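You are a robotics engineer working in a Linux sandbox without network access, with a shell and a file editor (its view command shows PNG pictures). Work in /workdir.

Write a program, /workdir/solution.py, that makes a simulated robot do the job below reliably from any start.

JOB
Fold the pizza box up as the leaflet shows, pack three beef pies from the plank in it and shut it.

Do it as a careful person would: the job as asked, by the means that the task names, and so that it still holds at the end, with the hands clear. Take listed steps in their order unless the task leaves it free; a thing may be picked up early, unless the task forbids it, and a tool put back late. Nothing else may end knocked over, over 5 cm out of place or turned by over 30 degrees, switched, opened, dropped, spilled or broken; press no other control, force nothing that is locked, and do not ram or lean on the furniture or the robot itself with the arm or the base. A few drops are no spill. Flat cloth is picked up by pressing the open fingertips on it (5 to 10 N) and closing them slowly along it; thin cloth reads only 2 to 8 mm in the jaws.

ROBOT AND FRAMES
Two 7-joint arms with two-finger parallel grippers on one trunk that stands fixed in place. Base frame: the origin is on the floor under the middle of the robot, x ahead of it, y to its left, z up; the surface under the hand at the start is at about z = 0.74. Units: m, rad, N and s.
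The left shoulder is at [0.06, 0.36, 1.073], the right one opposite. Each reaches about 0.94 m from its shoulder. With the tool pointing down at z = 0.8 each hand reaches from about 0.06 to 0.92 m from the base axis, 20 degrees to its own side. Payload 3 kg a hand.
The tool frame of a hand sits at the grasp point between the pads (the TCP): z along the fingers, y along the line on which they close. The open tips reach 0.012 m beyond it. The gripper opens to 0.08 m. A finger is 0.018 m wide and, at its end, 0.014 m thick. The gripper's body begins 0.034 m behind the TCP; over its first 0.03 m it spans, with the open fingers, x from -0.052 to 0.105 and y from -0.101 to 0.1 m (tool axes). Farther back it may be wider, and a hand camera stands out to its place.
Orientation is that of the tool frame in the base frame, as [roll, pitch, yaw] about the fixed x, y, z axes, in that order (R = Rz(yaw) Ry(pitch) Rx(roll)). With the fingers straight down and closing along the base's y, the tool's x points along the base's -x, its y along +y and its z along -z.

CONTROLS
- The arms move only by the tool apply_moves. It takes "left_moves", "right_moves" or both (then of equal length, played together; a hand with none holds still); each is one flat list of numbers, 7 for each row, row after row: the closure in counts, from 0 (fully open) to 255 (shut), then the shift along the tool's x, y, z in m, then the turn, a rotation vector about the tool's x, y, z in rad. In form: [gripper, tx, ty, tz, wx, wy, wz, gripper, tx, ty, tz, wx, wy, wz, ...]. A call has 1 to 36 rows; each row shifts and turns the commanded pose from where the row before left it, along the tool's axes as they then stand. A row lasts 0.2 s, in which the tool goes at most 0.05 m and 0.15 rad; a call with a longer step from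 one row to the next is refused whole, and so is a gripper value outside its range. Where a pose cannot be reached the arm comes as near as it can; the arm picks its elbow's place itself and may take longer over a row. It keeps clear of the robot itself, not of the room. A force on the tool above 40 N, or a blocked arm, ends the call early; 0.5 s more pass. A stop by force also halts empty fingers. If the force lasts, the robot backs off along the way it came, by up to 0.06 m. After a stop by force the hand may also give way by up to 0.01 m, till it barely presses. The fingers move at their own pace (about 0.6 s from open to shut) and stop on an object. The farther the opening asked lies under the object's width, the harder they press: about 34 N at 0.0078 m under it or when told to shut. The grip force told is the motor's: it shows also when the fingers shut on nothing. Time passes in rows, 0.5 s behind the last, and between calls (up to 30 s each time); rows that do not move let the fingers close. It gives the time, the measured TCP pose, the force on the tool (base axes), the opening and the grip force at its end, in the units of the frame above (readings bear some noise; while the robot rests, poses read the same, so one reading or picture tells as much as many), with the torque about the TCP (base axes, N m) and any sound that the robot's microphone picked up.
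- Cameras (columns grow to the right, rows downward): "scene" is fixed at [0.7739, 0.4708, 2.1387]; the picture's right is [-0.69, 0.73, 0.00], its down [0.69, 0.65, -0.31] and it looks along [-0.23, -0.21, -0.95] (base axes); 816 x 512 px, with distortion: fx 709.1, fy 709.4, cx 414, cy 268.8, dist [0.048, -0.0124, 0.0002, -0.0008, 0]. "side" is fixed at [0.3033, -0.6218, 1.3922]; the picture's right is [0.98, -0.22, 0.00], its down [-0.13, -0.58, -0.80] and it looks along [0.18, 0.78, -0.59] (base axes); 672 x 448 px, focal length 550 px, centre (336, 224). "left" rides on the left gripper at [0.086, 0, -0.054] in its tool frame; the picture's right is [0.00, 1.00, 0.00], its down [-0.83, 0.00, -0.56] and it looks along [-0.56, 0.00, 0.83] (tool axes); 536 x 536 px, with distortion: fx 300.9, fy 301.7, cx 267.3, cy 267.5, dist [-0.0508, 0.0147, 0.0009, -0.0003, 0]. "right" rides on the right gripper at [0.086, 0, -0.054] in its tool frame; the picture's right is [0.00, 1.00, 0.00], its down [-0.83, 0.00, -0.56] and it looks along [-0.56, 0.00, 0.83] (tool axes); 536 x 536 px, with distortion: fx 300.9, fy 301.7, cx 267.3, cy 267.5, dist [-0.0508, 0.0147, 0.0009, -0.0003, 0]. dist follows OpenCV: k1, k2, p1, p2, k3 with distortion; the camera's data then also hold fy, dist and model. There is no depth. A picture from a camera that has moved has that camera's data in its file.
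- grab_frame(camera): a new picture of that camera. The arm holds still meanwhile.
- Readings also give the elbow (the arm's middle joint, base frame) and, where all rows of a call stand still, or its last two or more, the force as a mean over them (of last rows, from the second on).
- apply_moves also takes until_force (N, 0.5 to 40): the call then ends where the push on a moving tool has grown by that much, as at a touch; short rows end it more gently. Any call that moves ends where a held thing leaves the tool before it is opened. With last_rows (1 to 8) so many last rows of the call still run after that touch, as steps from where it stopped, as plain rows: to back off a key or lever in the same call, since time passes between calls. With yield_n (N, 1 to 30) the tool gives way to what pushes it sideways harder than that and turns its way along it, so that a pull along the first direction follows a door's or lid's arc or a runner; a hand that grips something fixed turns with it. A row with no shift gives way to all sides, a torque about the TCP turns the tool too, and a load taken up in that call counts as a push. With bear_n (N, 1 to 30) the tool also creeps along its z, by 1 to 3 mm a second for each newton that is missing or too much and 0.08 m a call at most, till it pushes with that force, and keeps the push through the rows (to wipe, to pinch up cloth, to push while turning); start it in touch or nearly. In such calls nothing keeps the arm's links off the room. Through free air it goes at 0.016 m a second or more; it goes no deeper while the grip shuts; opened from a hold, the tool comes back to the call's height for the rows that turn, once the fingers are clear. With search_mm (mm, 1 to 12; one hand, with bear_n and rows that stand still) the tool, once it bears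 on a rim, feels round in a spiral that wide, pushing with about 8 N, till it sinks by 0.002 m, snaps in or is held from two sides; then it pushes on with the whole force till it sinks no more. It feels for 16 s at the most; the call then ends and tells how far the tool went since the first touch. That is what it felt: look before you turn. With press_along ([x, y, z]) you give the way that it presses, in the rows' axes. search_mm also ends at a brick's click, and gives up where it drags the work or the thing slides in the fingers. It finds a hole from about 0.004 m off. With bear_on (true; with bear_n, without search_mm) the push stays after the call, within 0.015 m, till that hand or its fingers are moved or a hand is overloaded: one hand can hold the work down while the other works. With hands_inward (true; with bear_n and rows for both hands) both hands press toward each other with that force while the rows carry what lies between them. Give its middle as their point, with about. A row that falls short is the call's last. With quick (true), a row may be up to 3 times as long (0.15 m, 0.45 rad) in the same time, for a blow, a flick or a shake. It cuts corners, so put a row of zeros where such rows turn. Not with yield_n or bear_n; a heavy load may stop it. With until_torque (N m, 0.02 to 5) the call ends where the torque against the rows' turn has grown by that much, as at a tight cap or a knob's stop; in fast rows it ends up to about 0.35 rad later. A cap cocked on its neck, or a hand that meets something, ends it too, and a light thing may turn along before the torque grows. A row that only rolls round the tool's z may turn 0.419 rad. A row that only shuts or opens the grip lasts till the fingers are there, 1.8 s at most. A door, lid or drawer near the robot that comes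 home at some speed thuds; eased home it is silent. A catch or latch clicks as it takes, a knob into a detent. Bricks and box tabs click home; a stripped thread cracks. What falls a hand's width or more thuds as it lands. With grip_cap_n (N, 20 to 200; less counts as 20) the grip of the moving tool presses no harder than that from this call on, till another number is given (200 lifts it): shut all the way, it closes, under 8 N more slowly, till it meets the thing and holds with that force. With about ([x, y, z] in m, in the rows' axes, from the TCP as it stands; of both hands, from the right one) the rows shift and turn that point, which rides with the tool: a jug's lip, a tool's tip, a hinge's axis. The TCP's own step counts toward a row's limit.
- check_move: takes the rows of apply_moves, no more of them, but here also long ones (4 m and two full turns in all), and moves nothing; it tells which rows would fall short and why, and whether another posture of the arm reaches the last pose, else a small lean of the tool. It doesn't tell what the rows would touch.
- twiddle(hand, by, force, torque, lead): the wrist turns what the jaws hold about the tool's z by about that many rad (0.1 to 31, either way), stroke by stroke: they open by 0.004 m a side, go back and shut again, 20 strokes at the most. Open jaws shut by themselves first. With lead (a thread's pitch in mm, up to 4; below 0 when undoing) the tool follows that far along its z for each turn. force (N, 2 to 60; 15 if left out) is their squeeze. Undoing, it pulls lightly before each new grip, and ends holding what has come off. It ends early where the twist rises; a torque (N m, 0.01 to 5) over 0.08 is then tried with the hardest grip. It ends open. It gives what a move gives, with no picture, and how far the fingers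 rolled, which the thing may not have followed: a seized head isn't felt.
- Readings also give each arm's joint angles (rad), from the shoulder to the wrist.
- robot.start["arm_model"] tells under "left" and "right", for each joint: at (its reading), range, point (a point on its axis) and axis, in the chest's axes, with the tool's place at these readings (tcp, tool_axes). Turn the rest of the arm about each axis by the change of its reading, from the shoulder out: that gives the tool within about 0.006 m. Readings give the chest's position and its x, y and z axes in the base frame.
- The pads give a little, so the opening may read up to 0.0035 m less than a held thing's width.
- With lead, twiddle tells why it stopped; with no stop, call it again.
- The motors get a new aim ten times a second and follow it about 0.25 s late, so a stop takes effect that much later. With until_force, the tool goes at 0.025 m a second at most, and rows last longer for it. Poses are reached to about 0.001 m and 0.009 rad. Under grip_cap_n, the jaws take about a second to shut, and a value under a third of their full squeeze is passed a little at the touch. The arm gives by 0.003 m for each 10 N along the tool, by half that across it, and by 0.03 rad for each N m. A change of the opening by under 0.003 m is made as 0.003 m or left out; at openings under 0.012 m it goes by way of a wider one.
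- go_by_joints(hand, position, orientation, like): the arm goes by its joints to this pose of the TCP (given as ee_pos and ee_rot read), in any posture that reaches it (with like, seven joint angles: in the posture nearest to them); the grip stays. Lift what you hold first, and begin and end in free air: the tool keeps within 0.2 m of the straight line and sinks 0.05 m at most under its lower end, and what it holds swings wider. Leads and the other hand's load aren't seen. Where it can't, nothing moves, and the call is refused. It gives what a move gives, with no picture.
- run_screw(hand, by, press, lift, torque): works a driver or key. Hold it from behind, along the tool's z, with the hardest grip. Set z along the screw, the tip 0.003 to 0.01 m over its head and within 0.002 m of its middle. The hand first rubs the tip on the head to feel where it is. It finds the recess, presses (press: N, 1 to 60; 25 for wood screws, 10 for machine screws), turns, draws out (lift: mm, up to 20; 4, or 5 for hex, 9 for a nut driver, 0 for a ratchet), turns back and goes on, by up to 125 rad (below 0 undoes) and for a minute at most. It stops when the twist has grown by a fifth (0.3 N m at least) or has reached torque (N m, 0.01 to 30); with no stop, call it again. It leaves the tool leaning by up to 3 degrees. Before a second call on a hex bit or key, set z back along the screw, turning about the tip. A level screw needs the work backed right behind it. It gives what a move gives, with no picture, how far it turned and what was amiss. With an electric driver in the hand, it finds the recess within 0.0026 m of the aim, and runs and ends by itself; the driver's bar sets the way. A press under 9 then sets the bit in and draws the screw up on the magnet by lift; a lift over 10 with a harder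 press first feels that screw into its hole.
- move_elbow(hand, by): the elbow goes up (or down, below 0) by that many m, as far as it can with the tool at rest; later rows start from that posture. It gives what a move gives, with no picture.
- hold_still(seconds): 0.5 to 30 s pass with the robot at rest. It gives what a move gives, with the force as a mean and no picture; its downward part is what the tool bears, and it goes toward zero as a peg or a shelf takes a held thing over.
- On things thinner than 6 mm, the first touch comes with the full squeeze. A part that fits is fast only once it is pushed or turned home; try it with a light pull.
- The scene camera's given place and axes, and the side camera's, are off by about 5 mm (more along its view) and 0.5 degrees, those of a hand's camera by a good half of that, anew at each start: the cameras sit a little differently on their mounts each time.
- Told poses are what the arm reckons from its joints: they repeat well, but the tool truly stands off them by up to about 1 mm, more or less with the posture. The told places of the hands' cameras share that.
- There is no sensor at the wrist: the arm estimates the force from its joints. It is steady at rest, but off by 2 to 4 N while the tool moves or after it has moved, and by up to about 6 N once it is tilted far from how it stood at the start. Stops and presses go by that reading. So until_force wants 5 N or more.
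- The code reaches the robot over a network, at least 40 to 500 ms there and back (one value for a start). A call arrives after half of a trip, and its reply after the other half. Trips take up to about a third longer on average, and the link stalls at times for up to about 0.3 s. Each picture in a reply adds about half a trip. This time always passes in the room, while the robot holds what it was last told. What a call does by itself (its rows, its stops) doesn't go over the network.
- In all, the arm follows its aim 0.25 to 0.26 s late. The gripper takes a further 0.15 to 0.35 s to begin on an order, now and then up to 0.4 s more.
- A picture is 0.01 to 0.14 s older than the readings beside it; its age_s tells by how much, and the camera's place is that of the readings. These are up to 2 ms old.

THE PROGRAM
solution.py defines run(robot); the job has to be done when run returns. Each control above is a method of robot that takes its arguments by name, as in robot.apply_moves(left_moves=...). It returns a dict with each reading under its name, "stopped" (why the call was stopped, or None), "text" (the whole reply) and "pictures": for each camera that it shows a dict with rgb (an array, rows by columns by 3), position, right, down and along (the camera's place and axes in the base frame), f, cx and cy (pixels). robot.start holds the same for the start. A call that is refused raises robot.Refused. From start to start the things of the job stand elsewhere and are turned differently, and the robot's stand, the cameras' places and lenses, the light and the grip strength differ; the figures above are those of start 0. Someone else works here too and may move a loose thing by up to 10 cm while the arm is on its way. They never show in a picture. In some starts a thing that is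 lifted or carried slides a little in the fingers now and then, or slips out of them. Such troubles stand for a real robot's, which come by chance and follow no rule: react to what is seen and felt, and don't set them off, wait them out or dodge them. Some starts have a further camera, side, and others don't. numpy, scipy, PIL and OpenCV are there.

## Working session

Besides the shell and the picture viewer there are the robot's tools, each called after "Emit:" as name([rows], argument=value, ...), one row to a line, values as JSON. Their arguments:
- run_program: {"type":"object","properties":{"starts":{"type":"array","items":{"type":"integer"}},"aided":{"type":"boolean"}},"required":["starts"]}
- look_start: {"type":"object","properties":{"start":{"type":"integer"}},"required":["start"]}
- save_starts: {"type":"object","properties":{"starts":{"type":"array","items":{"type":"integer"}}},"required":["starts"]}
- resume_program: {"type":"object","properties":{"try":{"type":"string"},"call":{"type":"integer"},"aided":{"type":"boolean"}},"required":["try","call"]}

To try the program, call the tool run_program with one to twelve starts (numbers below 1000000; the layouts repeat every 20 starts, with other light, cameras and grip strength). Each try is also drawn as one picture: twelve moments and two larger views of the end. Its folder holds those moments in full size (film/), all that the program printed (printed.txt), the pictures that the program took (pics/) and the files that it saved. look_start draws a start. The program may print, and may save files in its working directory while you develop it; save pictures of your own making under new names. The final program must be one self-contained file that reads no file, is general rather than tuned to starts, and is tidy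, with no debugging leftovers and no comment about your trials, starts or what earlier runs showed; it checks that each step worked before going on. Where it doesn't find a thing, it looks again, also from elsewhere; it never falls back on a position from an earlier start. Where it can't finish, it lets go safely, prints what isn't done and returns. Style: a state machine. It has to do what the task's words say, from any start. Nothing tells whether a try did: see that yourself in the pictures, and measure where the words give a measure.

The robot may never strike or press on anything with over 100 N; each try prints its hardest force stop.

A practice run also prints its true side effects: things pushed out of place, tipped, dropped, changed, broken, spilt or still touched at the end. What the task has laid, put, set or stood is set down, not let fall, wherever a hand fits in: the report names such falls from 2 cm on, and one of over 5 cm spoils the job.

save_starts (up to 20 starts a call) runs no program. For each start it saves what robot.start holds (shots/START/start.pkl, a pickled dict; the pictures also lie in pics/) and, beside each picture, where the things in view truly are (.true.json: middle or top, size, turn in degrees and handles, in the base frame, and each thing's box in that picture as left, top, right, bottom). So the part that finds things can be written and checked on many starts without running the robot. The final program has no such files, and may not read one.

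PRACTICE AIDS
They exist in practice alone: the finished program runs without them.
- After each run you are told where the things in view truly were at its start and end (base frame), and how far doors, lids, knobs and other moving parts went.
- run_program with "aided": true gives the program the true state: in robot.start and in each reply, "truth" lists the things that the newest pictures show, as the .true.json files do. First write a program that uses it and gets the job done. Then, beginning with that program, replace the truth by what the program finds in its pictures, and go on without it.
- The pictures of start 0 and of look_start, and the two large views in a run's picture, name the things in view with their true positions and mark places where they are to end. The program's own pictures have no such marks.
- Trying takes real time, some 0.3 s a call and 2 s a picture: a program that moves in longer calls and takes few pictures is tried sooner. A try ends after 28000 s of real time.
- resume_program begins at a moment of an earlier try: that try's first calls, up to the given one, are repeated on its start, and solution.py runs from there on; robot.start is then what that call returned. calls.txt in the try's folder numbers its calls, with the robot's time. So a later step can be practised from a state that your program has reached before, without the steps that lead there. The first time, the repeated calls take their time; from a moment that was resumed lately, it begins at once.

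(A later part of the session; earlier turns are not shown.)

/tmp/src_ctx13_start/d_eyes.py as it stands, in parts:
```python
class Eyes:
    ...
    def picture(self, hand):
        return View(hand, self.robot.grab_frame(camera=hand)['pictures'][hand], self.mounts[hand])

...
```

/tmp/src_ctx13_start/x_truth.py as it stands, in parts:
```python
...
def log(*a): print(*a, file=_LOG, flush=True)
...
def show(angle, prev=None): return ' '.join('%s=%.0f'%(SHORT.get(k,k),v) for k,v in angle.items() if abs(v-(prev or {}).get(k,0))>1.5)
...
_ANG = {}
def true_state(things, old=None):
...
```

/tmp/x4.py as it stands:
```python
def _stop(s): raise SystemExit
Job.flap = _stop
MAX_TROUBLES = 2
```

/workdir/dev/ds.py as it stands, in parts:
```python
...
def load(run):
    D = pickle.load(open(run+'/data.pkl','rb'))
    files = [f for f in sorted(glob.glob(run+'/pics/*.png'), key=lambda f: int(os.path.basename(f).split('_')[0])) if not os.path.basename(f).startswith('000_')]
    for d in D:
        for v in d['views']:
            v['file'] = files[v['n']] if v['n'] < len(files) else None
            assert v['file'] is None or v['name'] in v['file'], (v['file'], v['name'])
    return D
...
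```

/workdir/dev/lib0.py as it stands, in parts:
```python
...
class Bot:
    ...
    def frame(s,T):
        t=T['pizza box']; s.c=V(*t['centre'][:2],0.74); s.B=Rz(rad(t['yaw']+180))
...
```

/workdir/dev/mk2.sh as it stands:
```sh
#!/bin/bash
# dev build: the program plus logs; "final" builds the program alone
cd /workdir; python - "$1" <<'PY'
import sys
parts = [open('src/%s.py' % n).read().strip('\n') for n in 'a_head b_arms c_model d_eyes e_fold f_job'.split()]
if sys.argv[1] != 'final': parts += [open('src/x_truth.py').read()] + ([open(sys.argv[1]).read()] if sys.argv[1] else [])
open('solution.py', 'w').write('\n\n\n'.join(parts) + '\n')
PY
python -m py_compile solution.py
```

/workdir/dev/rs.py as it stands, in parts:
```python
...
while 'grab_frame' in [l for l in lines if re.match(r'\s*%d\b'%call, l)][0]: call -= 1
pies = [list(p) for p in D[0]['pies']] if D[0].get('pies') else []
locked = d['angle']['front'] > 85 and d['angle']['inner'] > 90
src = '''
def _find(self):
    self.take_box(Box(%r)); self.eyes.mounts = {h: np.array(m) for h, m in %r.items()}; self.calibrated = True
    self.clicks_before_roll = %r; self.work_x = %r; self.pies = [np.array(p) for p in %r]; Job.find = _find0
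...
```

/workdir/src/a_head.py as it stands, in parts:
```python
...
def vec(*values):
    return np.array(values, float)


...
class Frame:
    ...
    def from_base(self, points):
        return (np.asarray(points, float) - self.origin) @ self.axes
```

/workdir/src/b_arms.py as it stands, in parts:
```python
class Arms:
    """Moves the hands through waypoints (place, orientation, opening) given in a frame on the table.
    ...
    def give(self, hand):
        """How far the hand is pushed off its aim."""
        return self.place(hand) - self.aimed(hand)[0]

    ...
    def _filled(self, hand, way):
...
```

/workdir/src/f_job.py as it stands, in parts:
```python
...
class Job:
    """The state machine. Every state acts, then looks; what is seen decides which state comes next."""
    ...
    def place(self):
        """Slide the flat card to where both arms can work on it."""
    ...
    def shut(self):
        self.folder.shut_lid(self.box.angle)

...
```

View /workdir/runs/117_start40/film.png

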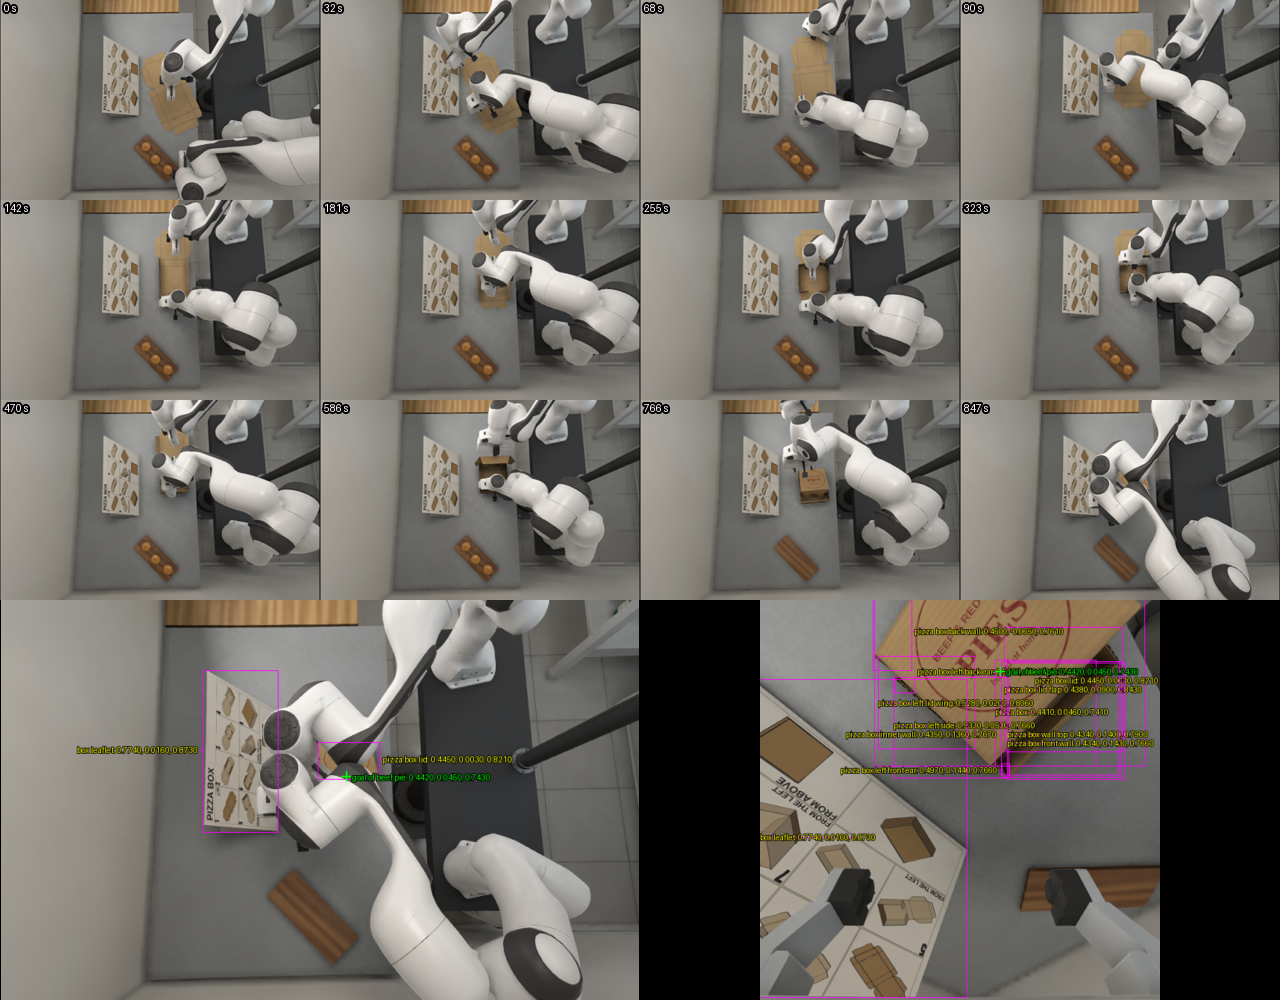

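```bash
cd /workdir; for s in 40 39 43 44 46 49; do echo == $s; grep -E "shut_lid|fall_out/shut" runs/117_start$s/trace.txt | cut -c1-250; done; python - <<'EOF'
import pickle,glob
for r in sorted(glob.glob('/workdir/runs/117_*')+glob.glob('/workdir/runs/107_*')):
    D=pickle.load(open(r+'/data.pkl','rb'))
    P=[d for d in D if d['tag']=='pack']; S=[d for d in D if d['tag']=='shut']
    if not P or not S: continue
    a=P[-1]['angle']; b=S[0]['angle']
    print(r[-11:], ' '.join('%s=%.0f'%(k,a[k]) for k in ['back','lid','far back ear','near back ear','far wing','near wing','flap']), '->', ' '.join('%.0f'%b[k] for k in ['back','lid','far back ear','near back ear','far wing','near wing']), 'moved', [round(x-y) for x,y in zip(S[0]['pose'],P[-1]['pose'])], 'seen', P[-1]['seen'][3:].round())
EOF
grep -n "COORDINATES\|^CREASES" src/c_model.py | head -3
```

```text
== 40
743 line_up/shut_lid l[-150 -224 240] e[-0.2 0.1 -0.4] F[-0 -0 -0] w79.8 g0 r[151 -265 240] e[0.9 -1.2 0.1] F[1 1 0] w79.6 g0 elb 41 1 y189 q3 0.4 -0.0 
745 shut_lid/shut l[-141 -252 145] e[-0.4 0.5 0.1] F[0 0 1] w0.0 g15 r[138 -250 147] e[-0.3 1 0.4] F[1 1 0] w0.0 g21 elb 32 -1 y141 q3 0.3 -0.0 
748 shut_lid/shut l[-101 -244 156] e[-2.7 -0.6 0.6] F[-6 0 1] w0.0 g14 r[98 -244 155] e[2 -0.2 -0.3] F[7 -1 0] w0.0 g21 elb 31 -2 y148 q3 0.3 0.0 nW=97 fW=96
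756 shut_lid/shut l[-98 94 73] e[-0.1 0.2 1.5] F[-3 2 4] w0.0 g15 r[98 93 72] e[2 -0.3 0.3] F[2 -0 1] w0.0 g20 elb 22 -34 y275 q3 0.1 0.2 fBe=172 nBe=172 lid=100
758 shut_lid/shut l[-129 93 72] e[0.5 -0.3 0.6] F[-0 0 0] w0.0 g15 r[132 93 72] e[1.8 -1 0.5] F[-1 0 0] w0.0 g21 elb 22 -32 y275 q3 0.1 0.1 
762 fall_out/shut_lid l[-75 150 161] e[1.1 -0.3 0.7] F[-2 -0 0] w0.0 g15 r[77 -36 160] e[0.9 0.3 -0.4] F[-1 0 1] w0.0 g21 elb -18 -1 y327 q3 0.3 0.0 back=53
== 39
670 line_up/shut_lid l[-150 -222 240] e[-0.4 -0.8 0.1] F[-1 1 0] w79.7 g0 r[150 -260 238] e[0 0.6 -1.7] F[-1 1 1] w79.6 g0 elb 20 -2 y187 q3 0.2 0.0 
671 shut_lid/shut l[-140 -251 149] e[0.5 -0.2 1 ] F[0 -2 1] w0.0 g20 r[139 -249 149] e[-0.5 -0.2 0.2] F[-1 1 3] w0.0 g18 elb 9 -9 y140 q3 0.1 0.1 
674 shut_lid/shut l[-101 -241 158] e[-2.7 0.1 0.1] F[-7 -1 0] w0.0 g21 r[99 -242 159] e[2.2 -1.2 0.6] F[8 -1 0] w0.0 g18 elb 9 -7 y147 q3 0.1 0.1 nW=93 fW=98
682 shut_lid/shut l[-99 94 73] e[-1.5 0.1 1 ] F[-6 1 4] w0.0 g21 r[96 93 72] e[-0.7 -0.6 0 ] F[5 -1 -1] w0.0 g18 elb 10 -48 y268 q3 -0.1 0.2 nW=97 fBe=172 nBe=172 lid=109
684 shut_lid/shut l[-130 94 71] e[0.2 0.7 -0.1] F[1 -0 0] w0.0 g21 r[127 93 72] e[-2.4 -0.7 0.3] F[-0 2 -0] w0.0 g18 elb 12 -44 y270 q3 -0.1 0.2 
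686 fall_out/shut_lid l[-76 151 159] e[0.2 0.5 -0.7] F[-1 0 0] w0.0 g20 r[75 -37 160] e[-0.8 -0.5 -0.2] F[1 -0 1] w0.0 g18 elb -8 -9 y337 q3 0.1 0.1 back=43
== 43
566 line_up/shut_lid l[-151 -222 240] e[-0.5 0.4 -0.2] F[-0 -0 1] w79.9 g0 r[150 -262 240] e[0.1 0.2 0.1] F[1 -1 0] w79.7 g0 elb 15 -3 y180 q3 0.1 0.1 
568 shut_lid/shut l[-141 -253 145] e[0.7 -0.3 0.4] F[-2 -1 -1] w0.0 g34 r[139 -251 147] e[-0.5 0.2 0.2] F[0 -0 0] w0.0 g33 elb 1 -11 y130 q3 0.1 0.1 
570 shut_lid/shut l[-101 -243 157] e[-2.9 -0.4 0.5] F[-8 -2 1] w0.0 g33 r[98 -243 156] e[2.5 -0.3 0.1] F[9 -1 -1] w0.0 g33 elb 0 -9 y138 q3 0.1 0.1 nW=96 fW=97
578 shut_lid/shut l[-99 95 71] e[-1.2 1.6 -0.2] F[-6 1 1] w0.0 g33 r[99 93 72] e[3.4 -1 0.8] F[5 -1 1] w0.0 g33 elb 6 -49 y263 q3 -0.1 0.3 nW=98 lid=74
580 shut_lid/shut l[-129 94 72] e[0.4 0.1 0.4] F[-1 -1 -0] w0.0 g33 r[131 93 72] e[1 -0.5 0.3] F[-1 -1 -0] w0.0 g33 elb 8 -46 y265 q3 -0.1 0.2 fW=87 nW=87
583 fall_out/shut_lid l[-75 151 160] e[0.6 0.7 0 ] F[-1 -1 0] w0.0 g33 r[77 -35 160] e[1.1 0.9 0.3] F[-0 -0 1] w0.0 g33 elb -3 -11 y342 q3 0.0 0.1 back=90
== 44
709 line_up/shut_lid l[-149 -224 240] e[0.5 -0.4 -0.1] F[-0 1 0] w79.8 g0 r[150 -264 240] e[0.3 -0.1 -0.3] F[0 -1 -2] w80.0 g0 elb 4 1 y176 q3 0.1 -0.0 
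711 shut_lid/shut l[-140 -252 146] e[0.3 -0.2 0.2] F[1 0 0] w0.0 g21 r[139 -251 148] e[0.4 -0.3 0.3] F[-1 0 -1] w0.0 g21 elb -10 -1 y129 q3 -0.0 0.0 
714 shut_lid/shut l[-101 -243 156] e[-2.9 0.1 -0.1] F[-7 -1 -0] w0.0 g21 r[97 -243 156] e[0.8 0.7 -0.2] F[6 -1 -1] w0.0 g21 elb -11 -2 y134 q3 -0.0 0.0 fW=99 nW=92
722 shut_lid/shut l[-99 95 72] e[-1.6 1.1 0.8] F[-4 -1 3] w0.0 g21 r[98 93 71] e[1.1 -0.7 -0.3] F[5 1 -1] w0.0 g21 elb -0 -34 y259 q3 -0.2 0.2 nW=97 fW=96 lid=73
724 shut_lid/shut l[-130 94 72] e[-0.1 0.7 0.2] F[1 -0 0] w0.0 g21 r[128 94 71] e[-1.7 0.3 -0.8] F[-1 -2 -2] w0.0 g21 elb 2 -33 y262 q3 -0.2 0.2 nW=87 fW=87
727 fall_out/shut_lid l[-76 150 160] e[-0.3 -0.1 0.4] F[0 2 -1] w0.0 g21 r[75 -36 160] e[-1.1 0.2 0.1] F[-0 -2 -2] w0.0 g22 elb 3 -2 y344 q3 -0.1 0.0 back=90
== 46
663 line_up/shut_lid l[-150 -222 239] e[0.5 0 -0.7] F[3 -3 -3] w79.9 g0 r[150 -263 240] e[0.5 -0.5 -0.3] F[1 -1 1] w80.1 g0 elb 50 0 y198 q3 0.5 -0.0 
665 shut_lid/shut l[-141 -252 147] e[0 -0 0.6] F[1 -2 -3] w0.0 g26 r[139 -250 149] e[-0 0.1 1.3] F[1 -0 4] w0.0 g26 elb 44 -3 y149 q3 0.4 0.0 
668 shut_lid/shut l[-100 -243 156] e[-2.4 -0.4 -0.2] F[-6 1 -4] w0.0 g26 r[98 -243 157] e[1.9 -0.6 0.2] F[8 -1 1] w0.0 g26 elb 42 -4 y157 q3 0.4 0.0 nW=92 fW=98
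676 shut_lid/shut l[-100 94 71] e[-1.7 0.7 -0.2] F[-2 -3 -3] w0.0 g25 r[99 92 71] e[2.2 -1.4 -0.8] F[4 -2 2] w0.0 g26 elb 28 -40 y281 q3 0.2 0.2 nW=96 lid=74
677 shut_lid/shut l[-130 94 72] e[0 0.6 0.5] F[3 0 -3] w0.0 g25 r[130 93 70] e[0.3 -1.1 -1.3] F[-0 1 2] w0.0 g26 elb 27 -38 y281 q3 0.2 0.2 fW=87 nW=87
681 fall_out/shut_lid l[-76 150 160] e[-0.2 0.3 0.5] F[1 -2 -3] w0.0 g26 r[77 -36 159] e[1 0.4 -1.1] F[-0 -1 1] w0.0 g26 elb -27 -4 y322 q3 0.5 0.1 back=90
== 49
581 line_up/shut_lid l[-150 -225 239] e[0.2 -0.4 -0.7] F[-2 0 -0] w80.0 g0 r[150 -265 240] e[-0.1 -0.3 -0.4] F[0 0 3] w80.0 g0 elb 12 -4 y178 q3 0.1 0.1 
583 shut_lid/shut l[-141 -254 144] e[0.5 -0.4 -0.2] F[0 1 -1] w0.0 g25 r[140 -253 145] e[-0.3 -0.6 -0.2] F[1 -1 1] w0.0 g22 elb -1 -16 y130 q3 0.1 0.2 
586 shut_lid/shut l[-101 -245 155] e[-3.5 -0.8 0.9] F[-8 0 -1] w0.0 g25 r[99 -245 155] e[1.9 -0.3 0.3] F[9 1 0] w0.0 g23 elb -0 -13 y137 q3 0.1 0.2 nW=87 fW=99
594 shut_lid/shut l[-100 94 73] e[-1.8 0.5 1.2] F[-5 -0 0] w0.0 g24 r[100 93 72] e[3 -0.9 0.3] F[5 0 2] w0.0 g23 elb 5 -59 y263 q3 -0.2 0.3 nW=93 fW=97 lid=74
595 shut_lid/shut l[-130 94 72] e[-0 0.2 0.5] F[1 -1 -2] w0.0 g25 r[131 94 71] e[1.2 -0.1 -0.3] F[-2 -1 1] w0.0 g23 elb 5 -55 y264 q3 -0.2 0.3 nW=87 fW=87
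598 fall_out/shut_lid l[-76 150 161] e[-0.1 0.3 0.7] F[-1 1 -3] w0.0 g25 r[77 -36 160] e[1.2 0.8 -0.5] F[0 -0 2] w0.0 g23 elb -1 -17 y341 q3 0.0 0.2 back=90
107_start25 back=34 lid=9 far back ear=90 near back ear=91 far wing=45 near wing=42 flap=97 -> 90 74 90 91 87 87 moved [-1, 48, -1] seen [ 90.  80.  99.  35.   8. 100.  89.  43.  90.  90.  89.  40.  90.  89.]
107_start31 back=35 lid=7 far back ear=91 near back ear=90 far wing=42 near wing=45 flap=100 -> 90 75 91 90 87 87 moved [1, 49, -1] seen [ 90.  80.  99.  35.   6. 104.  89.  41.  90.  90.  89.  43.  90.  90.]
107_start34 back=36 lid=6 far back ear=90 near back ear=89 far wing=43 near wing=43 flap=100 -> 90 74 90 89 87 87 moved [-5, 51, -1] seen [ 90.  80.  99.  36.   6. 104.  89.  41.  90.  89.  89.  41.  90.  89.]
107_start42 back=34 lid=8 far back ear=89 near back ear=89 far wing=44 near wing=39 flap=97 -> 90 74 90 89 87 87 moved [-1, 50, -1] seen [ 90.  80.  99.  35.   7. 104.  89.  43.  90.  84.  89.  37.  90.  90.]
117_start32 back=36 lid=5 far back ear=90 near back ear=90 far wing=44 near wing=41 flap=100 -> 90 74 90 90 87 87 moved [-3, 49, -1] seen [ 90.  80.  99.  36.   5. 102.  89.  42.  90.  89.  89.  40.  90.  91.]
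117_start37 back=35 lid=7 far back ear=91 near back ear=91 far wing=44 near wing=39 flap=100 -> 90 73 91 91 87 87 moved [-1, 51, 0] seen [ 90.  80.  99.  36.   7. 104.  89.  43.  90.  91.  89.  36.  90.  92.]
117_start38 back=36 lid=6 far back ear=91 near back ear=91 far wing=45 near wing=40 flap=99 -> 90 73 91 91 87 87 moved [-2, 46, -1] seen [ 90.  80.  99.  36.   5. 102.  89.  44.  90.  91.  89.  39.  90.  90.]
117_start39 back=35 lid=7 far back ear=90 near back ear=90 far wing=44 near wing=41 flap=100 -> 43 108 172 172 97 97 moved [-2, 78, 2] seen [ 90.  80.  99.  37.   6. 103.  89.  43.  90.  89.  89.  39.  90.  89.]
117_start40 back=35 lid=6 far back ear=90 near back ear=90 far wing=46 near wing=42 flap=100 -> 53 100 172 172 97 97 moved [0, 67, 3] seen [ 90.  80.  99.  35.   7. 102.  89.  44.  90.  88.  89.  40.  90.  90.]
117_start41 back=35 lid=7 far back ear=90 near back ear=90 far wing=44 near wing=38 flap=100 -> 90 73 90 90 87 87 moved [-3, 43, -3] seen [ 90.  80.  99.  36.   6. 105.  89.  42.  90.  90.  89.  36.  90.  89.]
117_start43 back=35 lid=7 far back ear=90 near back ear=90 far wing=44 near wing=38 flap=100 -> 90 74 90 90 87 87 moved [0, 46, 1] seen [ 90.  80.  99.  35.   7. 102.  89.  43.  90.  88.  89.  37.  90.  89.]
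117_start44 back=36 lid=4 far back ear=91 near back ear=90 far wing=45 near wing=43 flap=99 -> 90 73 91 90 87 87 moved [-2, 47, -1] seen [ 90.  80.  99.  37.   4. 102.  89.  45.  90.  90.  89.  41.  90.  91.]
117_start46 back=35 lid=6 far back ear=91 near back ear=90 far wing=45 near wing=41 flap=100 -> 90 74 91 90 87 87 moved [0, 50, 0] seen [ 90.  80.  99.  36.   6. 104.  89.  43.  90.  90.  89.  40.  90.  90.]
117_start48 back=38 lid=-0 far back ear=91 near back ear=90 far wing=44 near wing=42 flap=99 -> 90 74 91 90 87 87 moved [-1, 50, -1] seen [ 90.  80.  99.  38.  -1. 102.  89.  43.  90.  90.  89.  40.  90.  90.]
117_start49 back=34 lid=7 far back ear=91 near back ear=90 far wing=44 near wing=40 flap=100 -> 90 74 91 90 87 87 moved [0, 48, 0] seen [ 90.  80.  99.  34.   8. 100.  89.  42.  90.  87.  89.  39.  90.  90.]
117_start55 back=34 lid=7 far back ear=90 near back ear=91 far wing=46 near wing=41 flap=99 -> 90 73 90 91 87 87 moved [0, 50, -1] seen [ 90.  80.  99.  35.   7. 102.  89.  44.  90.  89.  89.  40.  90.  90.]
30:CREASES, PIECES = card_layout()
33:COORDINATES = ['x', 'y', 'heading', *CREASES]
37:    """The card's place on the table and the angles of its creases, as one vector in the order of COORDINATES."""
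```

```bash
cd /workdir; cat > /tmp/x2.py <<'EOF'
_move0 = Arms.move
def _slow(s, ways, **k):
    import sys
    if sys._getframe(1).f_code.co_name != 'shut_lid' or len(ways.get('right', ())) < 20: return _move0(s, ways, **k)
    n = len(ways['right'])
    for i in range(0, n, 2):
        _move0(s, {h: W[i:i + 2] for h, W in ways.items()}, **k)
        things = s.robot.grab_frame(camera='scene')['truth']
        st = true_state(things); a = st.angle
        T = {t['name'].replace('pizza box ', ''): t for t in things}
        c = s.frame.from_base(1000 * vec(*T['pizza box']['centre'])) if 'pizza box' in T else None
        log(i, 'hand', s.place('left')[1:].round(), 'give', s.give('left')[1:], s.give('right')[1:], 'box', c, 'back %.0f lid %.0f slope %.0f ears %.0f %.0f wings %.0f %.0f' % (a['back'], a['lid'], a['back'] + a['lid'], a['far back ear'], a['near back ear'], a['far wing'], a['near wing']))
    raise SystemExit
Arms.move = _slow
EOF
cat > dev/rs_patch.txt <<'EOF'
EOF
rm dev/rs_patch.txt; python - <<'EOF'
s=open('/workdir/dev/rs.py').read()
s=s.replace("pies = [list(p) for p in D[0]['pies']] if D[0].get('pies') else []","pies = [list(p) for p in D[0]['pies']] if D[0].get('pies') else []\nif tag in ('pack', 'shut', 'press') and d.get('pies'): pies = [list(p) for p in d['pies']]")
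open('/workdir/dev/rs.py','w').write(s)
EOF
python dev/rs.py 117_start40 pack:2 /tmp/x2.py; tail -8 /tmp/rs_extra.py | head -1; grep -n "self.pies = " /tmp/rs_extra.py | cut -c1-400
```

```text
call 306 [441. -21.   1.  90.  80.  99.  35.   7. 102.  89.  44.  90.  88.  89.
  40.  90.  90.]
        _move0(s, {h: W[i:i + 2] for h, W in ways.items()}, **k)
4:    self.clicks_before_roll = -2; self.work_x = 441.47137662462353; self.pies = [np.array(p) for p in [[399.0, 9.0, 757.0], [484.0, 10.0, 757.0], [443.0, -49.0, 757.0]]]; Job.find = _find0
```

Emit:
resume_program(try="117_start40", call=306, aided=true)

```text
start 40: the program ran to its end; ended at 792 s after 45 calls; force stops 0; side effects: pz box right dust is still touched; pz box left dust is still touched; picture: runs/118_start40/film.png
truly, at the start (base frame, m): pizza box middle [0.433, 0.145, 0.741], turned -157.0 degrees; beef pie middle [0.491, 0.568, 0.766], turned 44.0 degrees; pizza box inside top [0.434, 0.143, 0.743], turned -157.0 degrees; beef pie middle [0.628, 0.427, 0.766], turned 124.0 degrees; beef pie middle [0.568, 0.506, 0.766], turned 84.0 degrees; pizza box back wall middle [0.48, 0.034, 0.741], turned to -0.0 degrees (shut 90.0, open 0.0); pizza box left back ear middle [0.586, 0.079, 0.741], turned to 0.0 degrees (shut 90.0, open 0.0); plank middle [0.564, 0.502, 0.746], turned -136.0 degrees; pizza box left side middle [0.54, 0.19, 0.741], turned to 0.0 degrees (shut 90.0, open 0.0); pizza box right back ear middle [0.374, -0.011, 0.741], turned to 0.0 degrees (shut 90.0, open 0.0); pizza box right side middle [0.327, 0.1, 0.741], turned to 0.0 degrees (shut 90.0, open 0.0); pizza box lid middle [0.525, -0.073, 0.741], turned to 0.0 degrees (shut 90.0, open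 0.0); pizza box left lid wing middle [0.624, -0.035, 0.741], turned to 0.0 degrees (shut 90.0, open 0.0); pizza box front wall middle [0.386, 0.256, 0.741], turned to -0.0 degrees (shut 90.0, open 0.0); pizza box right lid wing middle [0.429, -0.117, 0.741], turned to 0.0 degrees (shut 90.0, open 0.0); pizza box inner wall middle [0.365, 0.306, 0.741], turned to 0.0 degrees (shut 90.0, open 0.0)
truly, at the end (base frame, m): pizza box middle [0.443, 0.023, 0.743], turned -176.0 degrees; beef pie middle [0.399, 0.052, 0.76], turned 40.0 degrees; pizza box inside top [0.443, 0.021, 0.745], turned -176.0 degrees; beef pie middle [0.485, 0.057, 0.758], turned -3.0 degrees; beef pie middle [0.445, -0.005, 0.759], turned -42.0 degrees; pizza box left lid wing middle [0.529, 0.029, 0.796], turned to 95.3 degrees (shut 90.0, open 0.0); pizza box right lid wing middle [0.359, 0.017, 0.799], turned to 97.6 degrees (shut 90.0, open 0.0); pizza box left side middle [0.535, 0.029, 0.766], turned to 88.6 degrees (shut 90.0, open 0.0); pizza box right front ear middle [0.374, 0.112, 0.769], turned to 89.6 degrees (shut 90.0, open 0.0); pizza box right side middle [0.351, 0.017, 0.769], turned to 88.7 degrees (shut 90.0, open 0.0); pizza box left front ear middle [0.5, 0.12, 0.767], turned to 89.9 degrees (shut 90.0, open 0.0); pizza box lid flap middle [0.439, 0.105, 0.819], turned to 99.6 degrees (shut 90.0, open 0.0); pizza box wall top middle [0.437, 0.116, 0.792], turned to 80.0 degrees (shut 90.0, open 0.0); pizza box lid middle [0.445, 0.015, 0.815], turned to 74.4 degrees (shut 90.0, open 0.0); pizza box inner wall middle [0.437, 0.112, 0.769], turned to 99.0 degrees (shut 90.0, open 0.0); pizza box front wall middle [0.437, 0.119, 0.767], turned to 89.5 degrees (shut 90.0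, open 0.0)
truly, parts that move: pizza box back wall turns from 90 (shut) to 0 (open) degrees: -0 at the start, -2.6 to 90.5 on the way, 90.5 at the end; pizza box left back ear turns from 90 (shut) to 0 (open) degrees: 0 at the start, -3.9 to 157.3 on the way, 90.1 at the end; pizza box left side turns from 90 (shut) to 0 (open) degrees: 0 at the start, 0 to 137.2 on the way, 88.6 at the end; pizza box right back ear turns from 90 (shut) to 0 (open) degrees: 0 at the start, -2.3 to 157.3 on the way, 90.2 at the end; pizza box right side turns from 90 (shut) to 0 (open) degrees: 0 at the start, 0 to 136 on the way, 88.7 at the end; pizza box lid turns from 90 (shut) to 0 (open) degrees: 0 at the start, -2 to 74.4 on the way, 74.4 at the end; pizza box left lid wing turns from 90 (shut) to 0 (open) degrees: 0 at the start, 0 to 95.3 on the way, 95.3 at the end; pizza box front wall turns from 90 (shut) to 0 (open) degrees: -0 at the start, -0.6 to 90.6 on the way, 89.5 at the end
```

```bash
cd /workdir; cut -c1-200 runs/118_start40/log.txt
```

```text
find          t=746 box 442 -21 1.0 front=90 top=80 inner=99 back=35 lid=7 flap=104 fS=89 fW=44 fFe=90 fBe=88 nS=89 nW=40 nFe=90 nBe=90 !TRUE [-0.2 -1.7 -0.2] nBe=0 back=0
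0 hand [-227.  170.] give [-0.8  0.2] [-0.3 -0. ] box [-6.6  1.   2. ] back 42 lid 6 slope 48 ears 90 90 wings 95 101
2 hand [-207.  182.] give [-0.4 -0.3] [-0.8 -0.3] box [-5.5  2.   1. ] back 48 lid 6 slope 54 ears 90 90 wings 94 102
4 hand [-185.  192.] give [-0.2 -0. ] [-1.2 -0. ] box [-5.5  4.   1. ] back 53 lid 8 slope 61 ears 90 90 wings 94 102
6 hand [-160.  199.] give [-0.4 -0.4] [-0.9  0.1] box [-4.4  9.9  1. ] back 58 lid 9 slope 67 ears 90 90 wings 94 103
8 hand [-135.  205.] give [-1.4  0.2] [-1.6  1. ] box [-4.4  9.9  1. ] back 63 lid 13 slope 75 ears 90 90 wings 94 103
10 hand [-108.  207.] give [-1.2  0.1] [-1.1  1.1] box [-4.4  9.9  1. ] back 68 lid 16 slope 84 ears 90 90 wings 93 103
12 hand [-82. 206.] give [-0.9 -0.2] [-1.5  1. ] box [-3.4 10.9  1. ] back 74 lid 17 slope 91 ears 90 90 wings 93 103
14 hand [-56. 203.] give [-0.4 -0.5] [-0.8  1. ] box [-3.4 11.9  1. ] back 82 lid 16 slope 98 ears 90 90 wings 93 103
16 hand [-32. 197.] give [-0.6 -1.1] [-1.1  0.3] box [-2.3 13.9  1. ] back 89 lid 16 slope 105 ears 90 90 wings 92 103
18 hand [ -7. 189.] give [ 0.2 -0.7] [-1.5  0.8] box [-2.2 21.9  1. ] back 90 lid 20 slope 111 ears 90 90 wings 92 103
20 hand [ 15. 179.] give [-0.2 -0.9] [-1.2  0.6] box [-2.1 28.9  1. ] back 90 lid 27 slope 118 ears 90 90 wings 92 103
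22 hand [ 35. 168.] give [-0.3 -0.7] [-1.5  1.1] box [-1.9 35.9  1. ] back 90 lid 34 slope 124 ears 90 90 wings 92 103
24 hand [ 52. 154.] give [-0.  -1.2] [-0.6  0.6] box [-1.9 39.9  2. ] back 90 lid 41 slope 131 ears 90 90 wings 91 103
26 hand [ 64. 140.] give [-0.1 -0.8] [-1.6  0.5] box [-1.8 40.9  2. ] back 90 lid 48 slope 138 ears 90 90 wings 91 103
28 hand [ 74. 123.] give [-0.3 -1.4] [-1.3  0.8] box [-0.8 41.9  2. ] back 90 lid 54 slope 145 ears 90 90 wings 91 101
30 hand [ 83. 106.] give [-0.1 -1. ] [-1.4  0.8] box [-0.8 42.9  2. ] back 90 lid 61 slope 152 ears 90 90 wings 93 100
32 hand [90. 89.] give [ 0.3 -0.8] [-1.8  1.4] box [ 1.2 42.8  3. ] back 90 lid 68 slope 158 ears 90 90 wings 95 99
34 hand [93. 70.] give [-0.4 -1. ] [-1.5  1.5] box [ 2.2 43.8  3. ] back 90 lid 74 slope 165 ears 90 90 wings 95 98
```

```bash
cd /workdir; cat > /tmp/x2.py <<'EOF'
_move0 = Arms.move
CUTS = [0, 16, 22, 28, 36]
def _slow(s, ways, **k):
    import sys
    if sys._getframe(1).f_code.co_name != 'shut_lid' or len(ways.get('right', ())) < 20: return _move0(s, ways, **k)
    for i, j in zip(CUTS, CUTS[1:]):
        _move0(s, {h: W[i:j] for h, W in ways.items()}, **k)
        things = s.robot.grab_frame(camera='scene')['truth']
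        st = true_state(things); a = st.angle
        T = {t['name'].replace('pizza box ', ''): t for t in things}
        c = s.frame.from_base(1000 * vec(*T['pizza box']['centre'])) if 'pizza box' in T else None
        log(j, 'hand', s.place('left')[1:].round(), 'give', s.give('left')[1:], s.give('right')[1:], 'box', c, 'back %.0f lid %.0f slope %.0f ears %.0f %.0f wings %.0f %.0f' % (a['back'], a['lid'], a['back'] + a['lid'], a['far back ear'], a['near back ear'], a['far wing'], a['near wing']))
    raise SystemExit
Arms.move = _slow
EOF
python dev/rs.py 117_start40 pack:2 /tmp/x2.py
```

```text
call 306 [441. -21.   1.  90.  80.  99.  35.   7. 102.  89.  44.  90.  88.  89.
  40.  90.  90.]
```

Emit:
resume_program(try="117_start40", call=306, aided=true)

```text
start 40: the program ran to its end; ended at 771 s after 17 calls; force stops 0; side effects: pz box right dust is still touched; pz box left dust is still touched; picture: runs/119_start40/film.png
truly, at the start (base frame, m): pizza box middle [0.433, 0.145, 0.741], turned -157.0 degrees; beef pie middle [0.491, 0.568, 0.766], turned 44.0 degrees; pizza box inside top [0.434, 0.143, 0.743], turned -157.0 degrees; beef pie middle [0.628, 0.427, 0.766], turned 124.0 degrees; beef pie middle [0.568, 0.506, 0.766], turned 84.0 degrees; pizza box back wall middle [0.48, 0.034, 0.741], turned to -0.0 degrees (shut 90.0, open 0.0); pizza box left back ear middle [0.586, 0.079, 0.741], turned to 0.0 degrees (shut 90.0, open 0.0); plank middle [0.564, 0.502, 0.746], turned -136.0 degrees; pizza box left side middle [0.54, 0.19, 0.741], turned to 0.0 degrees (shut 90.0, open 0.0); pizza box right back ear middle [0.374, -0.011, 0.741], turned to 0.0 degrees (shut 90.0, open 0.0); pizza box right side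 middle [0.327, 0.1, 0.741], turned to 0.0 degrees (shut 90.0, open 0.0); pizza box lid middle [0.525, -0.073, 0.741], turned to 0.0 degrees (shut 90.0, open 0.0); pizza box left lid wing middle [0.624, -0.035, 0.741], turned to 0.0 degrees (shut 90.0, open 0.0); pizza box front wall middle [0.386, 0.256, 0.741], turned to -0.0 degrees (shut 90.0, open 0.0); pizza box right lid wing middle [0.429, -0.117, 0.741], turned to 0.0 degrees (shut 90.0, open 0.0); pizza box inner wall middle [0.365, 0.306, 0.741], turned to 0.0 degrees (shut 90.0, open 0.0)
truly, at the end (base frame, m): pizza box middle [0.441, 0.028, 0.741], turned -179.0 degrees; beef pie middle [0.398, 0.062, 0.757], turned 37.0 degrees; pizza box inside top [0.441, 0.027, 0.743], turned -179.0 degrees; beef pie middle [0.483, 0.063, 0.757], turned -6.0 degrees; beef pie middle [0.441, 0.001, 0.757], turned -45.0 degrees; pizza box left lid wing middle [0.525, 0.03, 0.797], turned to 97.0 degrees (shut 90.0, open 0.0); pizza box right lid wing middle [0.356, 0.027, 0.797], turned to 97.2 degrees (shut 90.0, open 0.0); pizza box right side middle [0.349, 0.027, 0.766], turned to 88.8 degrees (shut 90.0, open 0.0); pizza box left side middle [0.533, 0.03, 0.766], turned to 88.6 degrees (shut 90.0, open 0.0); pizza box lid flap middle [0.439, 0.111, 0.819], turned to 99.6 degrees (shut 90.0, open 0.0); pizza box lid middle [0.441, 0.021, 0.814], turned to 73.9 degrees (shut 90.0, open 0.0); pizza box wall top middle [0.439, 0.122, 0.79], turned to 80.0 degrees (shut 90.0, open 0.0); pizza box inner wall middle [0.439, 0.118, 0.767], turned to 99.0 degrees (shut 90.0, open 0.0); pizza box front wall middle [0.439, 0.125, 0.766], turned to 89.5 degrees (shut 90.0, open 0.0); pizza box right back ear middle [0.377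, -0.066, 0.766], turned to 90.2 degrees (shut 90.0, open 0.0); pizza box left back ear middle [0.507, -0.064, 0.766], turned to 90.1 degrees (shut 90.0, open 0.0)
truly, parts that move: pizza box back wall turns from 90 (shut) to 0 (open) degrees: -0 at the start, -0 to 90.5 on the way, 90.5 at the end; pizza box left back ear turns from 90 (shut) to 0 (open) degrees: 0 at the start, 0 to 90.1 on the way, 90.1 at the end; pizza box left side turns from 90 (shut) to 0 (open) degrees: 0 at the start, 0 to 88.6 on the way, 88.6 at the end; pizza box right back ear turns from 90 (shut) to 0 (open) degrees: 0 at the start, 0 to 90.2 on the way, 90.2 at the end; pizza box right side turns from 90 (shut) to 0 (open) degrees: 0 at the start, 0 to 88.8 on the way, 88.8 at the end; pizza box lid turns from 90 (shut) to 0 (open) degrees: 0 at the start, 0 to 73.9 on the way, 73.9 at the end; pizza box left lid wing turns from 90 (shut) to 0 (open) degrees: 0 at the start, 0 to 99.4 on the way, 97 at the end; pizza box front wall turns from 90 (shut) to 0 (open) degrees: -0 at the start, -0 to 89.5 on the way, 89.5 at the end
```

```bash
cd /workdir; cut -c1-200 runs/119_start40/log.txt
```

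```text
find          t=747 box 442 -21 1.0 front=90 top=80 inner=99 back=35 lid=6 flap=102 fS=89 fW=45 fFe=90 fBe=88 nS=89 nW=40 nFe=90 nBe=90 !TRUE [-0.2  0.1 -0.2] nFe=0
16 hand [-56. 203.] give [-0.5 -0.3] [-0.2  0.4] box [-0.3 14.9  1. ] back 82 lid 15 slope 97 ears 90 90 wings 98 99
22 hand [ 14. 180.] give [-0.8 -0.5] [-0.3  0.6] box [-1. 32.  1.] back 90 lid 26 slope 117 ears 90 90 wings 97 99
28 hand [ 64. 140.] give [-0.5 -0.2] [0.1 0.5] box [-0.8 44.   1. ] back 90 lid 47 slope 137 ears 90 90 wings 96 100
36 hand [94. 71.] give [ 0.2 -0.6] [-0.2  0.8] box [ 0.3 48.9  1. ] back 90 lid 74 slope 164 ears 90 90 wings 97 97
```

```bash
cd /workdir; sed -n '305,318p' runs/117_start40/calls.txt | cut -c1-260; ls runs/117_start40 runs/117_start40/film | head -40; cat runs/117_start40/printed.txt | head
```

```text
305 734.3 s grab_frame
306 738.1 s apply_moves
307 738.5 s grab_frame
308 739.2 s grab_frame
309 743.4 s apply_moves
310 745.3 s apply_moves
311 748.2 s apply_moves
312 756.3 s apply_moves
313 758.3 s apply_moves
314 761.9 s apply_moves
315 765.9 s apply_moves
316 766.4 s grab_frame
317 767.0 s grab_frame
318 770.8 s apply_moves
runs/117_start40:
calls.txt
data.pkl
film
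film.png
log.txt
pics
printed.txt
solution.py
trace.txt

runs/117_start40/film:
00_0s.png
01_32s.png
02_68s.png
03_90s.png
04_142s.png
05_181s.png
06_255s.png
07_323s.png
08_470s.png
09_586s.png
10_766s.png
11_847s.png
While shutting the lid: the box is not to be seen
While finding the box: the box is not in view
While finding the box: the box is not to be seen
While finding the box: stopped in row 13 (left hand): the arm was blocked (arm near the other arm); the commanded pose is now the measured one
While finding the box: stopped in row 2 (left hand): the arm was blocked (arm near the other arm); the commanded pose is now the measured one
While letting go: stopped in row 2 (left hand): the arm was blocked (arm near the other arm); the commanded pose is now the measured one
```

```bash
cd /workdir; cat > /tmp/x3.py <<'EOF'
def _direct(self):
    _find(self); self.eyes.picture('left'); self.eyes.picture('right'); self.shut()
    things = self.arms.robot.grab_frame(camera='scene')['truth']; log('end', show(true_state(things).angle))
    raise SystemExit
Job.find = _direct
EOF
sed 's/CUTS = .*/CUTS = [0, 36]/' /tmp/x2.py > /tmp/x4.py; cat /tmp/x3.py >> /tmp/x4.py; python dev/rs.py 117_start40 pack:2 /tmp/x4.py
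```

```text
call 306 [441. -21.   1.  90.  80.  99.  35.   7. 102.  89.  44.  90.  88.  89.
  40.  90.  90.]
```

Emit:
resume_program(try="117_start40", call=306, aided=true)

```text
start 40: the program ran to its end; ended at 756 s after 7 calls; force stops 0; side effects: pz box right dust is still touched; pz box left dust is still touched; picture: runs/120_start40/film.png
truly, at the start (base frame, m): pizza box middle [0.433, 0.145, 0.741], turned -157.0 degrees; beef pie middle [0.491, 0.568, 0.766], turned 44.0 degrees; pizza box inside top [0.434, 0.143, 0.743], turned -157.0 degrees; beef pie middle [0.628, 0.427, 0.766], turned 124.0 degrees; beef pie middle [0.568, 0.506, 0.766], turned 84.0 degrees; pizza box back wall middle [0.48, 0.034, 0.741], turned to -0.0 degrees (shut 90.0, open 0.0); pizza box left back ear middle [0.586, 0.079, 0.741], turned to 0.0 degrees (shut 90.0, open 0.0); plank middle [0.564, 0.502, 0.746], turned -136.0 degrees; pizza box left side middle [0.54, 0.19, 0.741], turned to 0.0 degrees (shut 90.0, open 0.0); pizza box right back ear middle [0.374, -0.011, 0.741], turned to 0.0 degrees (shut 90.0, open 0.0); pizza box right side middle [0.327, 0.1, 0.741], turned to 0.0 degrees (shut 90.0, open 0.0); pizza box lid middle [0.525, -0.073, 0.741], turned to 0.0 degrees (shut 90.0, open 0.0); pizza box left lid wing middle [0.624, -0.035, 0.741], turned to 0.0 degrees (shut 90.0, open 0.0); pizza box front wall middle [0.386, 0.256, 0.741], turned to -0.0 degrees (shut 90.0, open 0.0); pizza box right lid wing middle [0.429, -0.117, 0.741], turned to 0.0 degrees (shut 90.0, open 0.0); pizza box inner wall middle [0.365, 0.306, 0.741], turned to 0.0 degrees (shut 90.0, open 0.0)
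truly, at the end (base frame, m): pizza box middle [0.442, 0.026, 0.742], turned -178.0 degrees; beef pie middle [0.398, 0.058, 0.757], turned 37.0 degrees; pizza box inside top [0.442, 0.025, 0.743], turned -178.0 degrees; beef pie middle [0.484, 0.06, 0.757], turned -5.0 degrees; beef pie middle [0.443, -0.002, 0.757], turned -44.0 degrees; pizza box left lid wing middle [0.526, 0.029, 0.798], turned to 97.2 degrees (shut 90.0, open 0.0); pizza box right lid wing middle [0.357, 0.024, 0.798], turned to 96.7 degrees (shut 90.0, open 0.0); pizza box left side middle [0.534, 0.029, 0.766], turned to 88.6 degrees (shut 90.0, open 0.0); pizza box right side middle [0.35, 0.024, 0.766], turned to 88.8 degrees (shut 90.0, open 0.0); pizza box lid flap middle [0.439, 0.108, 0.82], turned to 99.6 degrees (shut 90.0, open 0.0); pizza box wall top middle [0.439, 0.12, 0.79], turned to 80.0 degrees (shut 90.0, open 0.0); pizza box lid middle [0.442, 0.018, 0.815], turned to 73.5 degrees (shut 90.0, open 0.0); pizza box inner wall middle [0.439, 0.116, 0.767], turned to 99.0 degrees (shut 90.0, open 0.0); pizza box front wall middle [0.439, 0.123, 0.766], turned to 89.5 degrees (shut 90.0, open 0.0); pizza box left back ear middle [0.51, -0.065, 0.766], turned to 90.1 degrees (shut 90.0, open 0.0); pizza box right back ear middle [0.38, -0.069, 0.766], turned to 90.2 degrees (shut 90.0, open 0.0)
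truly, parts that move: pizza box back wall turns from 90 (shut) to 0 (open) degrees: -0 at the start, -0 to 35.3 on the way, 34.9 at the end; pizza box left back ear turns from 90 (shut) to 0 (open) degrees: 0 at the start, 0 to 90.1 on the way, 90.1 at the end; pizza box left side turns from 90 (shut) to 0 (open) degrees: 0 at the start, 0 to 88.6 on the way, 88.6 at the end; pizza box right back ear turns from 90 (shut) to 0 (open) degrees: 0 at the start, 0 to 90.2 on the way, 90.2 at the end; pizza box right side turns from 90 (shut) to 0 (open) degrees: 0 at the start, 0 to 88.8 on the way, 88.8 at the end; pizza box lid turns from 90 (shut) to 0 (open) degrees: 0 at the start, 0 to 73.5 on the way, 73.5 at the end; pizza box left lid wing turns from 90 (shut) to 0 (open) degrees: 0 at the start, 0 to 98.1 on the way, 97.2 at the end; pizza box front wall turns from 90 (shut) to 0 (open) degrees: -0 at the start, -0 to 89.5 on the way, 89.5 at the end
```

```bash
cd /workdir; cut -c1-200 runs/120_start40/log.txt; cut -c1-220 runs/120_start40/trace.txt
```

```text
36 hand [94. 70.] give [ 0.4 -1.1] [-0.7  1.6] box [ 1.4 47.   2. ] back 35 lid 74 slope 108 ears 90 90 wings 97 97
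742 _slow/line_up l[-150 -223 240] e[0 0.5 0.1] F[-1 -1 -0] w79.8 g0 r[151 -264 239] e[0.7 -0.6 -0.9] F[-0 0 0] w79.6 g0 elb 41 2 y190 q3 0.4 -0.0 nW=42 fW=46 flap=100 lid=6 nBe=90 fBe=90 back=35 nS=89 fS=89 top=80
744 _slow/shut_lid l[-141 -253 146] e[-0.3 -0.5 0.6] F[1 0 2] w0.0 g15 r[138 -251 148] e[-0.4 0 0.9] F[0 1 2] w0.0 g21 elb 32 -1 y141 q3 0.3 -0.0 fFe=90
747 _slow/shut_lid l[-100 -244 155] e[-2.5 -0 -0.1] F[-6 1 1] w0.0 g15 r[98 -244 155] e[2.1 -0.2 -0.1] F[8 -1 0] w0.0 g21 elb 31 -2 y149 q3 0.3 0.0 nW=95 fW=98
756 _slow/shut_lid l[-99 94 70] e[-1.4 0.4 -1.1] F[-8 1 0] w0.0 g15 r[99 93 73] e[3 -0.7 1.6] F[7 -1 2] w0.0 g21 elb 23 -33 y273 q3 0.1 0.2 nW=97 lid=74 inner=99 front=90
```

```bash
cd /workdir; cat > /tmp/x5.py <<'EOF'
_move0 = Arms.move
CUTS = [0, 36]
def _slow(s, ways, **k):
    if len(ways.get('right', ())) < 20:
        for h, W in ways.items():
            p, r, w = s._filled(h, W)[-1]; s.aim[h] = (p, r); s.opening[h] = w
        return
    for i, j in zip(CUTS, CUTS[1:]):
        _move0(s, {h: W[i:j] for h, W in ways.items()}, **k)
        things = [t for c in ('scene', 'left', 'right') for t in s.robot.grab_frame(camera=c)['truth']]
        _ANG.clear(); st = true_state(things); a = st.angle
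        T = {t['name'].replace('pizza box ', ''): t for t in things}
        c = s.frame.from_base(1000 * vec(*T['pizza box']['centre'])) if 'pizza box' in T else None
        log(j, 'hand', s.place('left')[1:].round(), 'give', s.give('left')[1:], s.give('right')[1:], 'box', c, 'back %.0f lid %.0f slope %.0f ears %.0f %.0f wings %.0f %.0f' % (a['back'], a['lid'], a['back'] + a['lid'], a['far back ear'], a['near back ear'], a['far wing'], a['near wing']), 'lid at', s.frame.from_base(1000 * vec(*T['lid']['centre'])))
    raise SystemExit
Arms.move = _slow
def _direct(self):
    _find(self); self.shut()
Job.find = _direct
EOF
python dev/rs.py 117_start40 pack:2 /tmp/x5.py
```

```text
call 306 [441. -21.   1.  90.  80.  99.  35.   7. 102.  89.  44.  90.  88.  89.
  40.  90.  90.]
```

Emit:
resume_program(try="117_start40", call=311, aided=true)

```text
start 40: the program ran to its end; ended at 758 s after 4 calls; force stops 0; side effects: pz box lid is still touched; pz box right dust is still touched; pz box left dust is still touched; picture: runs/121_start40/film.png
truly, at the start (base frame, m): pizza box middle [0.433, 0.145, 0.741], turned -157.0 degrees; beef pie middle [0.491, 0.568, 0.766], turned 44.0 degrees; pizza box inside top [0.434, 0.143, 0.743], turned -157.0 degrees; beef pie middle [0.628, 0.427, 0.766], turned 124.0 degrees; beef pie middle [0.568, 0.506, 0.766], turned 84.0 degrees; pizza box back wall middle [0.48, 0.034, 0.741], turned to -0.0 degrees (shut 90.0, open 0.0); pizza box left back ear middle [0.586, 0.079, 0.741], turned to 0.0 degrees (shut 90.0, open 0.0); plank middle [0.564, 0.502, 0.746], turned -136.0 degrees; pizza box left side middle [0.54, 0.19, 0.741], turned to 0.0 degrees (shut 90.0, open 0.0); pizza box right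 back ear middle [0.374, -0.011, 0.741], turned to 0.0 degrees (shut 90.0, open 0.0); pizza box right side middle [0.327, 0.1, 0.741], turned to 0.0 degrees (shut 90.0, open 0.0); pizza box lid middle [0.525, -0.073, 0.741], turned to 0.0 degrees (shut 90.0, open 0.0); pizza box left lid wing middle [0.624, -0.035, 0.741], turned to 0.0 degrees (shut 90.0, open 0.0); pizza box front wall middle [0.386, 0.256, 0.741], turned to -0.0 degrees (shut 90.0, open 0.0); pizza box right lid wing middle [0.429, -0.117, 0.741], turned to 0.0 degrees (shut 90.0, open 0.0); pizza box inner wall middle [0.365, 0.306, 0.741], turned to 0.0 degrees (shut 90.0, open 0.0)
truly, at the end (base frame, m): pizza box middle [0.442, 0.046, 0.741], turned -176.0 degrees; beef pie middle [0.397, 0.075, 0.757], turned 40.0 degrees; pizza box inside top [0.442, 0.045, 0.743], turned -176.0 degrees; beef pie middle [0.482, 0.081, 0.757], turned -3.0 degrees; beef pie middle [0.443, 0.018, 0.757], turned -41.0 degrees; pizza box left side middle [0.533, 0.053, 0.766], turned to 88.6 degrees (shut 90.0, open 0.0); pizza box left lid wing middle [0.529, 0.02, 0.806], turned to 97.1 degrees (shut 90.0, open 0.0); pizza box right side middle [0.35, 0.039, 0.766], turned to 88.7 degrees (shut 90.0, open 0.0); pizza box right lid wing middle [0.36, 0.007, 0.806], turned to 97.2 degrees (shut 90.0, open 0.0); pizza box right front ear middle [0.372, 0.135, 0.766], turned to 89.7 degrees (shut 90.0, open 0.0); pizza box left back ear middle [0.535, -0.013, 0.766], turned to 172.0 degrees (shut 90.0, open 0.0); pizza box lid flap middle [0.438, 0.088, 0.845], turned to 99.6 degrees (shut 90.0, open 0.0); pizza box right back ear middle [0.359, -0.027, 0.766], turned to 172.0 degrees (shut 90.0, open 0.0);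 pizza box wall top middle [0.434, 0.139, 0.79], turned to 80.0 degrees (shut 90.0, open 0.0); pizza box lid middle [0.445, 0.002, 0.822], turned to 100.5 degrees (shut 90.0, open 0.0); pizza box inner wall middle [0.435, 0.136, 0.767], turned to 99.0 degrees (shut 90.0, open 0.0)
truly, parts that move: pizza box back wall turns from 90 (shut) to 0 (open) degrees: -0 at the start, -0 to 35.3 on the way, 35.1 at the end; pizza box left back ear turns from 90 (shut) to 0 (open) degrees: 0 at the start, 0 to 172 on the way, 172 at the end; pizza box left side turns from 90 (shut) to 0 (open) degrees: 0 at the start, 0 to 88.6 on the way, 88.6 at the end; pizza box right back ear turns from 90 (shut) to 0 (open) degrees: 0 at the start, 0 to 172 on the way, 172 at the end; pizza box right side turns from 90 (shut) to 0 (open) degrees: 0 at the start, 0 to 88.8 on the way, 88.7 at the end; pizza box lid turns from 90 (shut) to 0 (open) degrees: 0 at the start, 0 to 100.5 on the way, 100.5 at the end; pizza box left lid wing turns from 90 (shut) to 0 (open) degrees: 0 at the start, 0 to 97.1 on the way, 97.1 at the end; pizza box front wall turns from 90 (shut) to 0 (open) degrees: -0 at the start, -0 to 89.5 on the way, 89.5 at the end
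```

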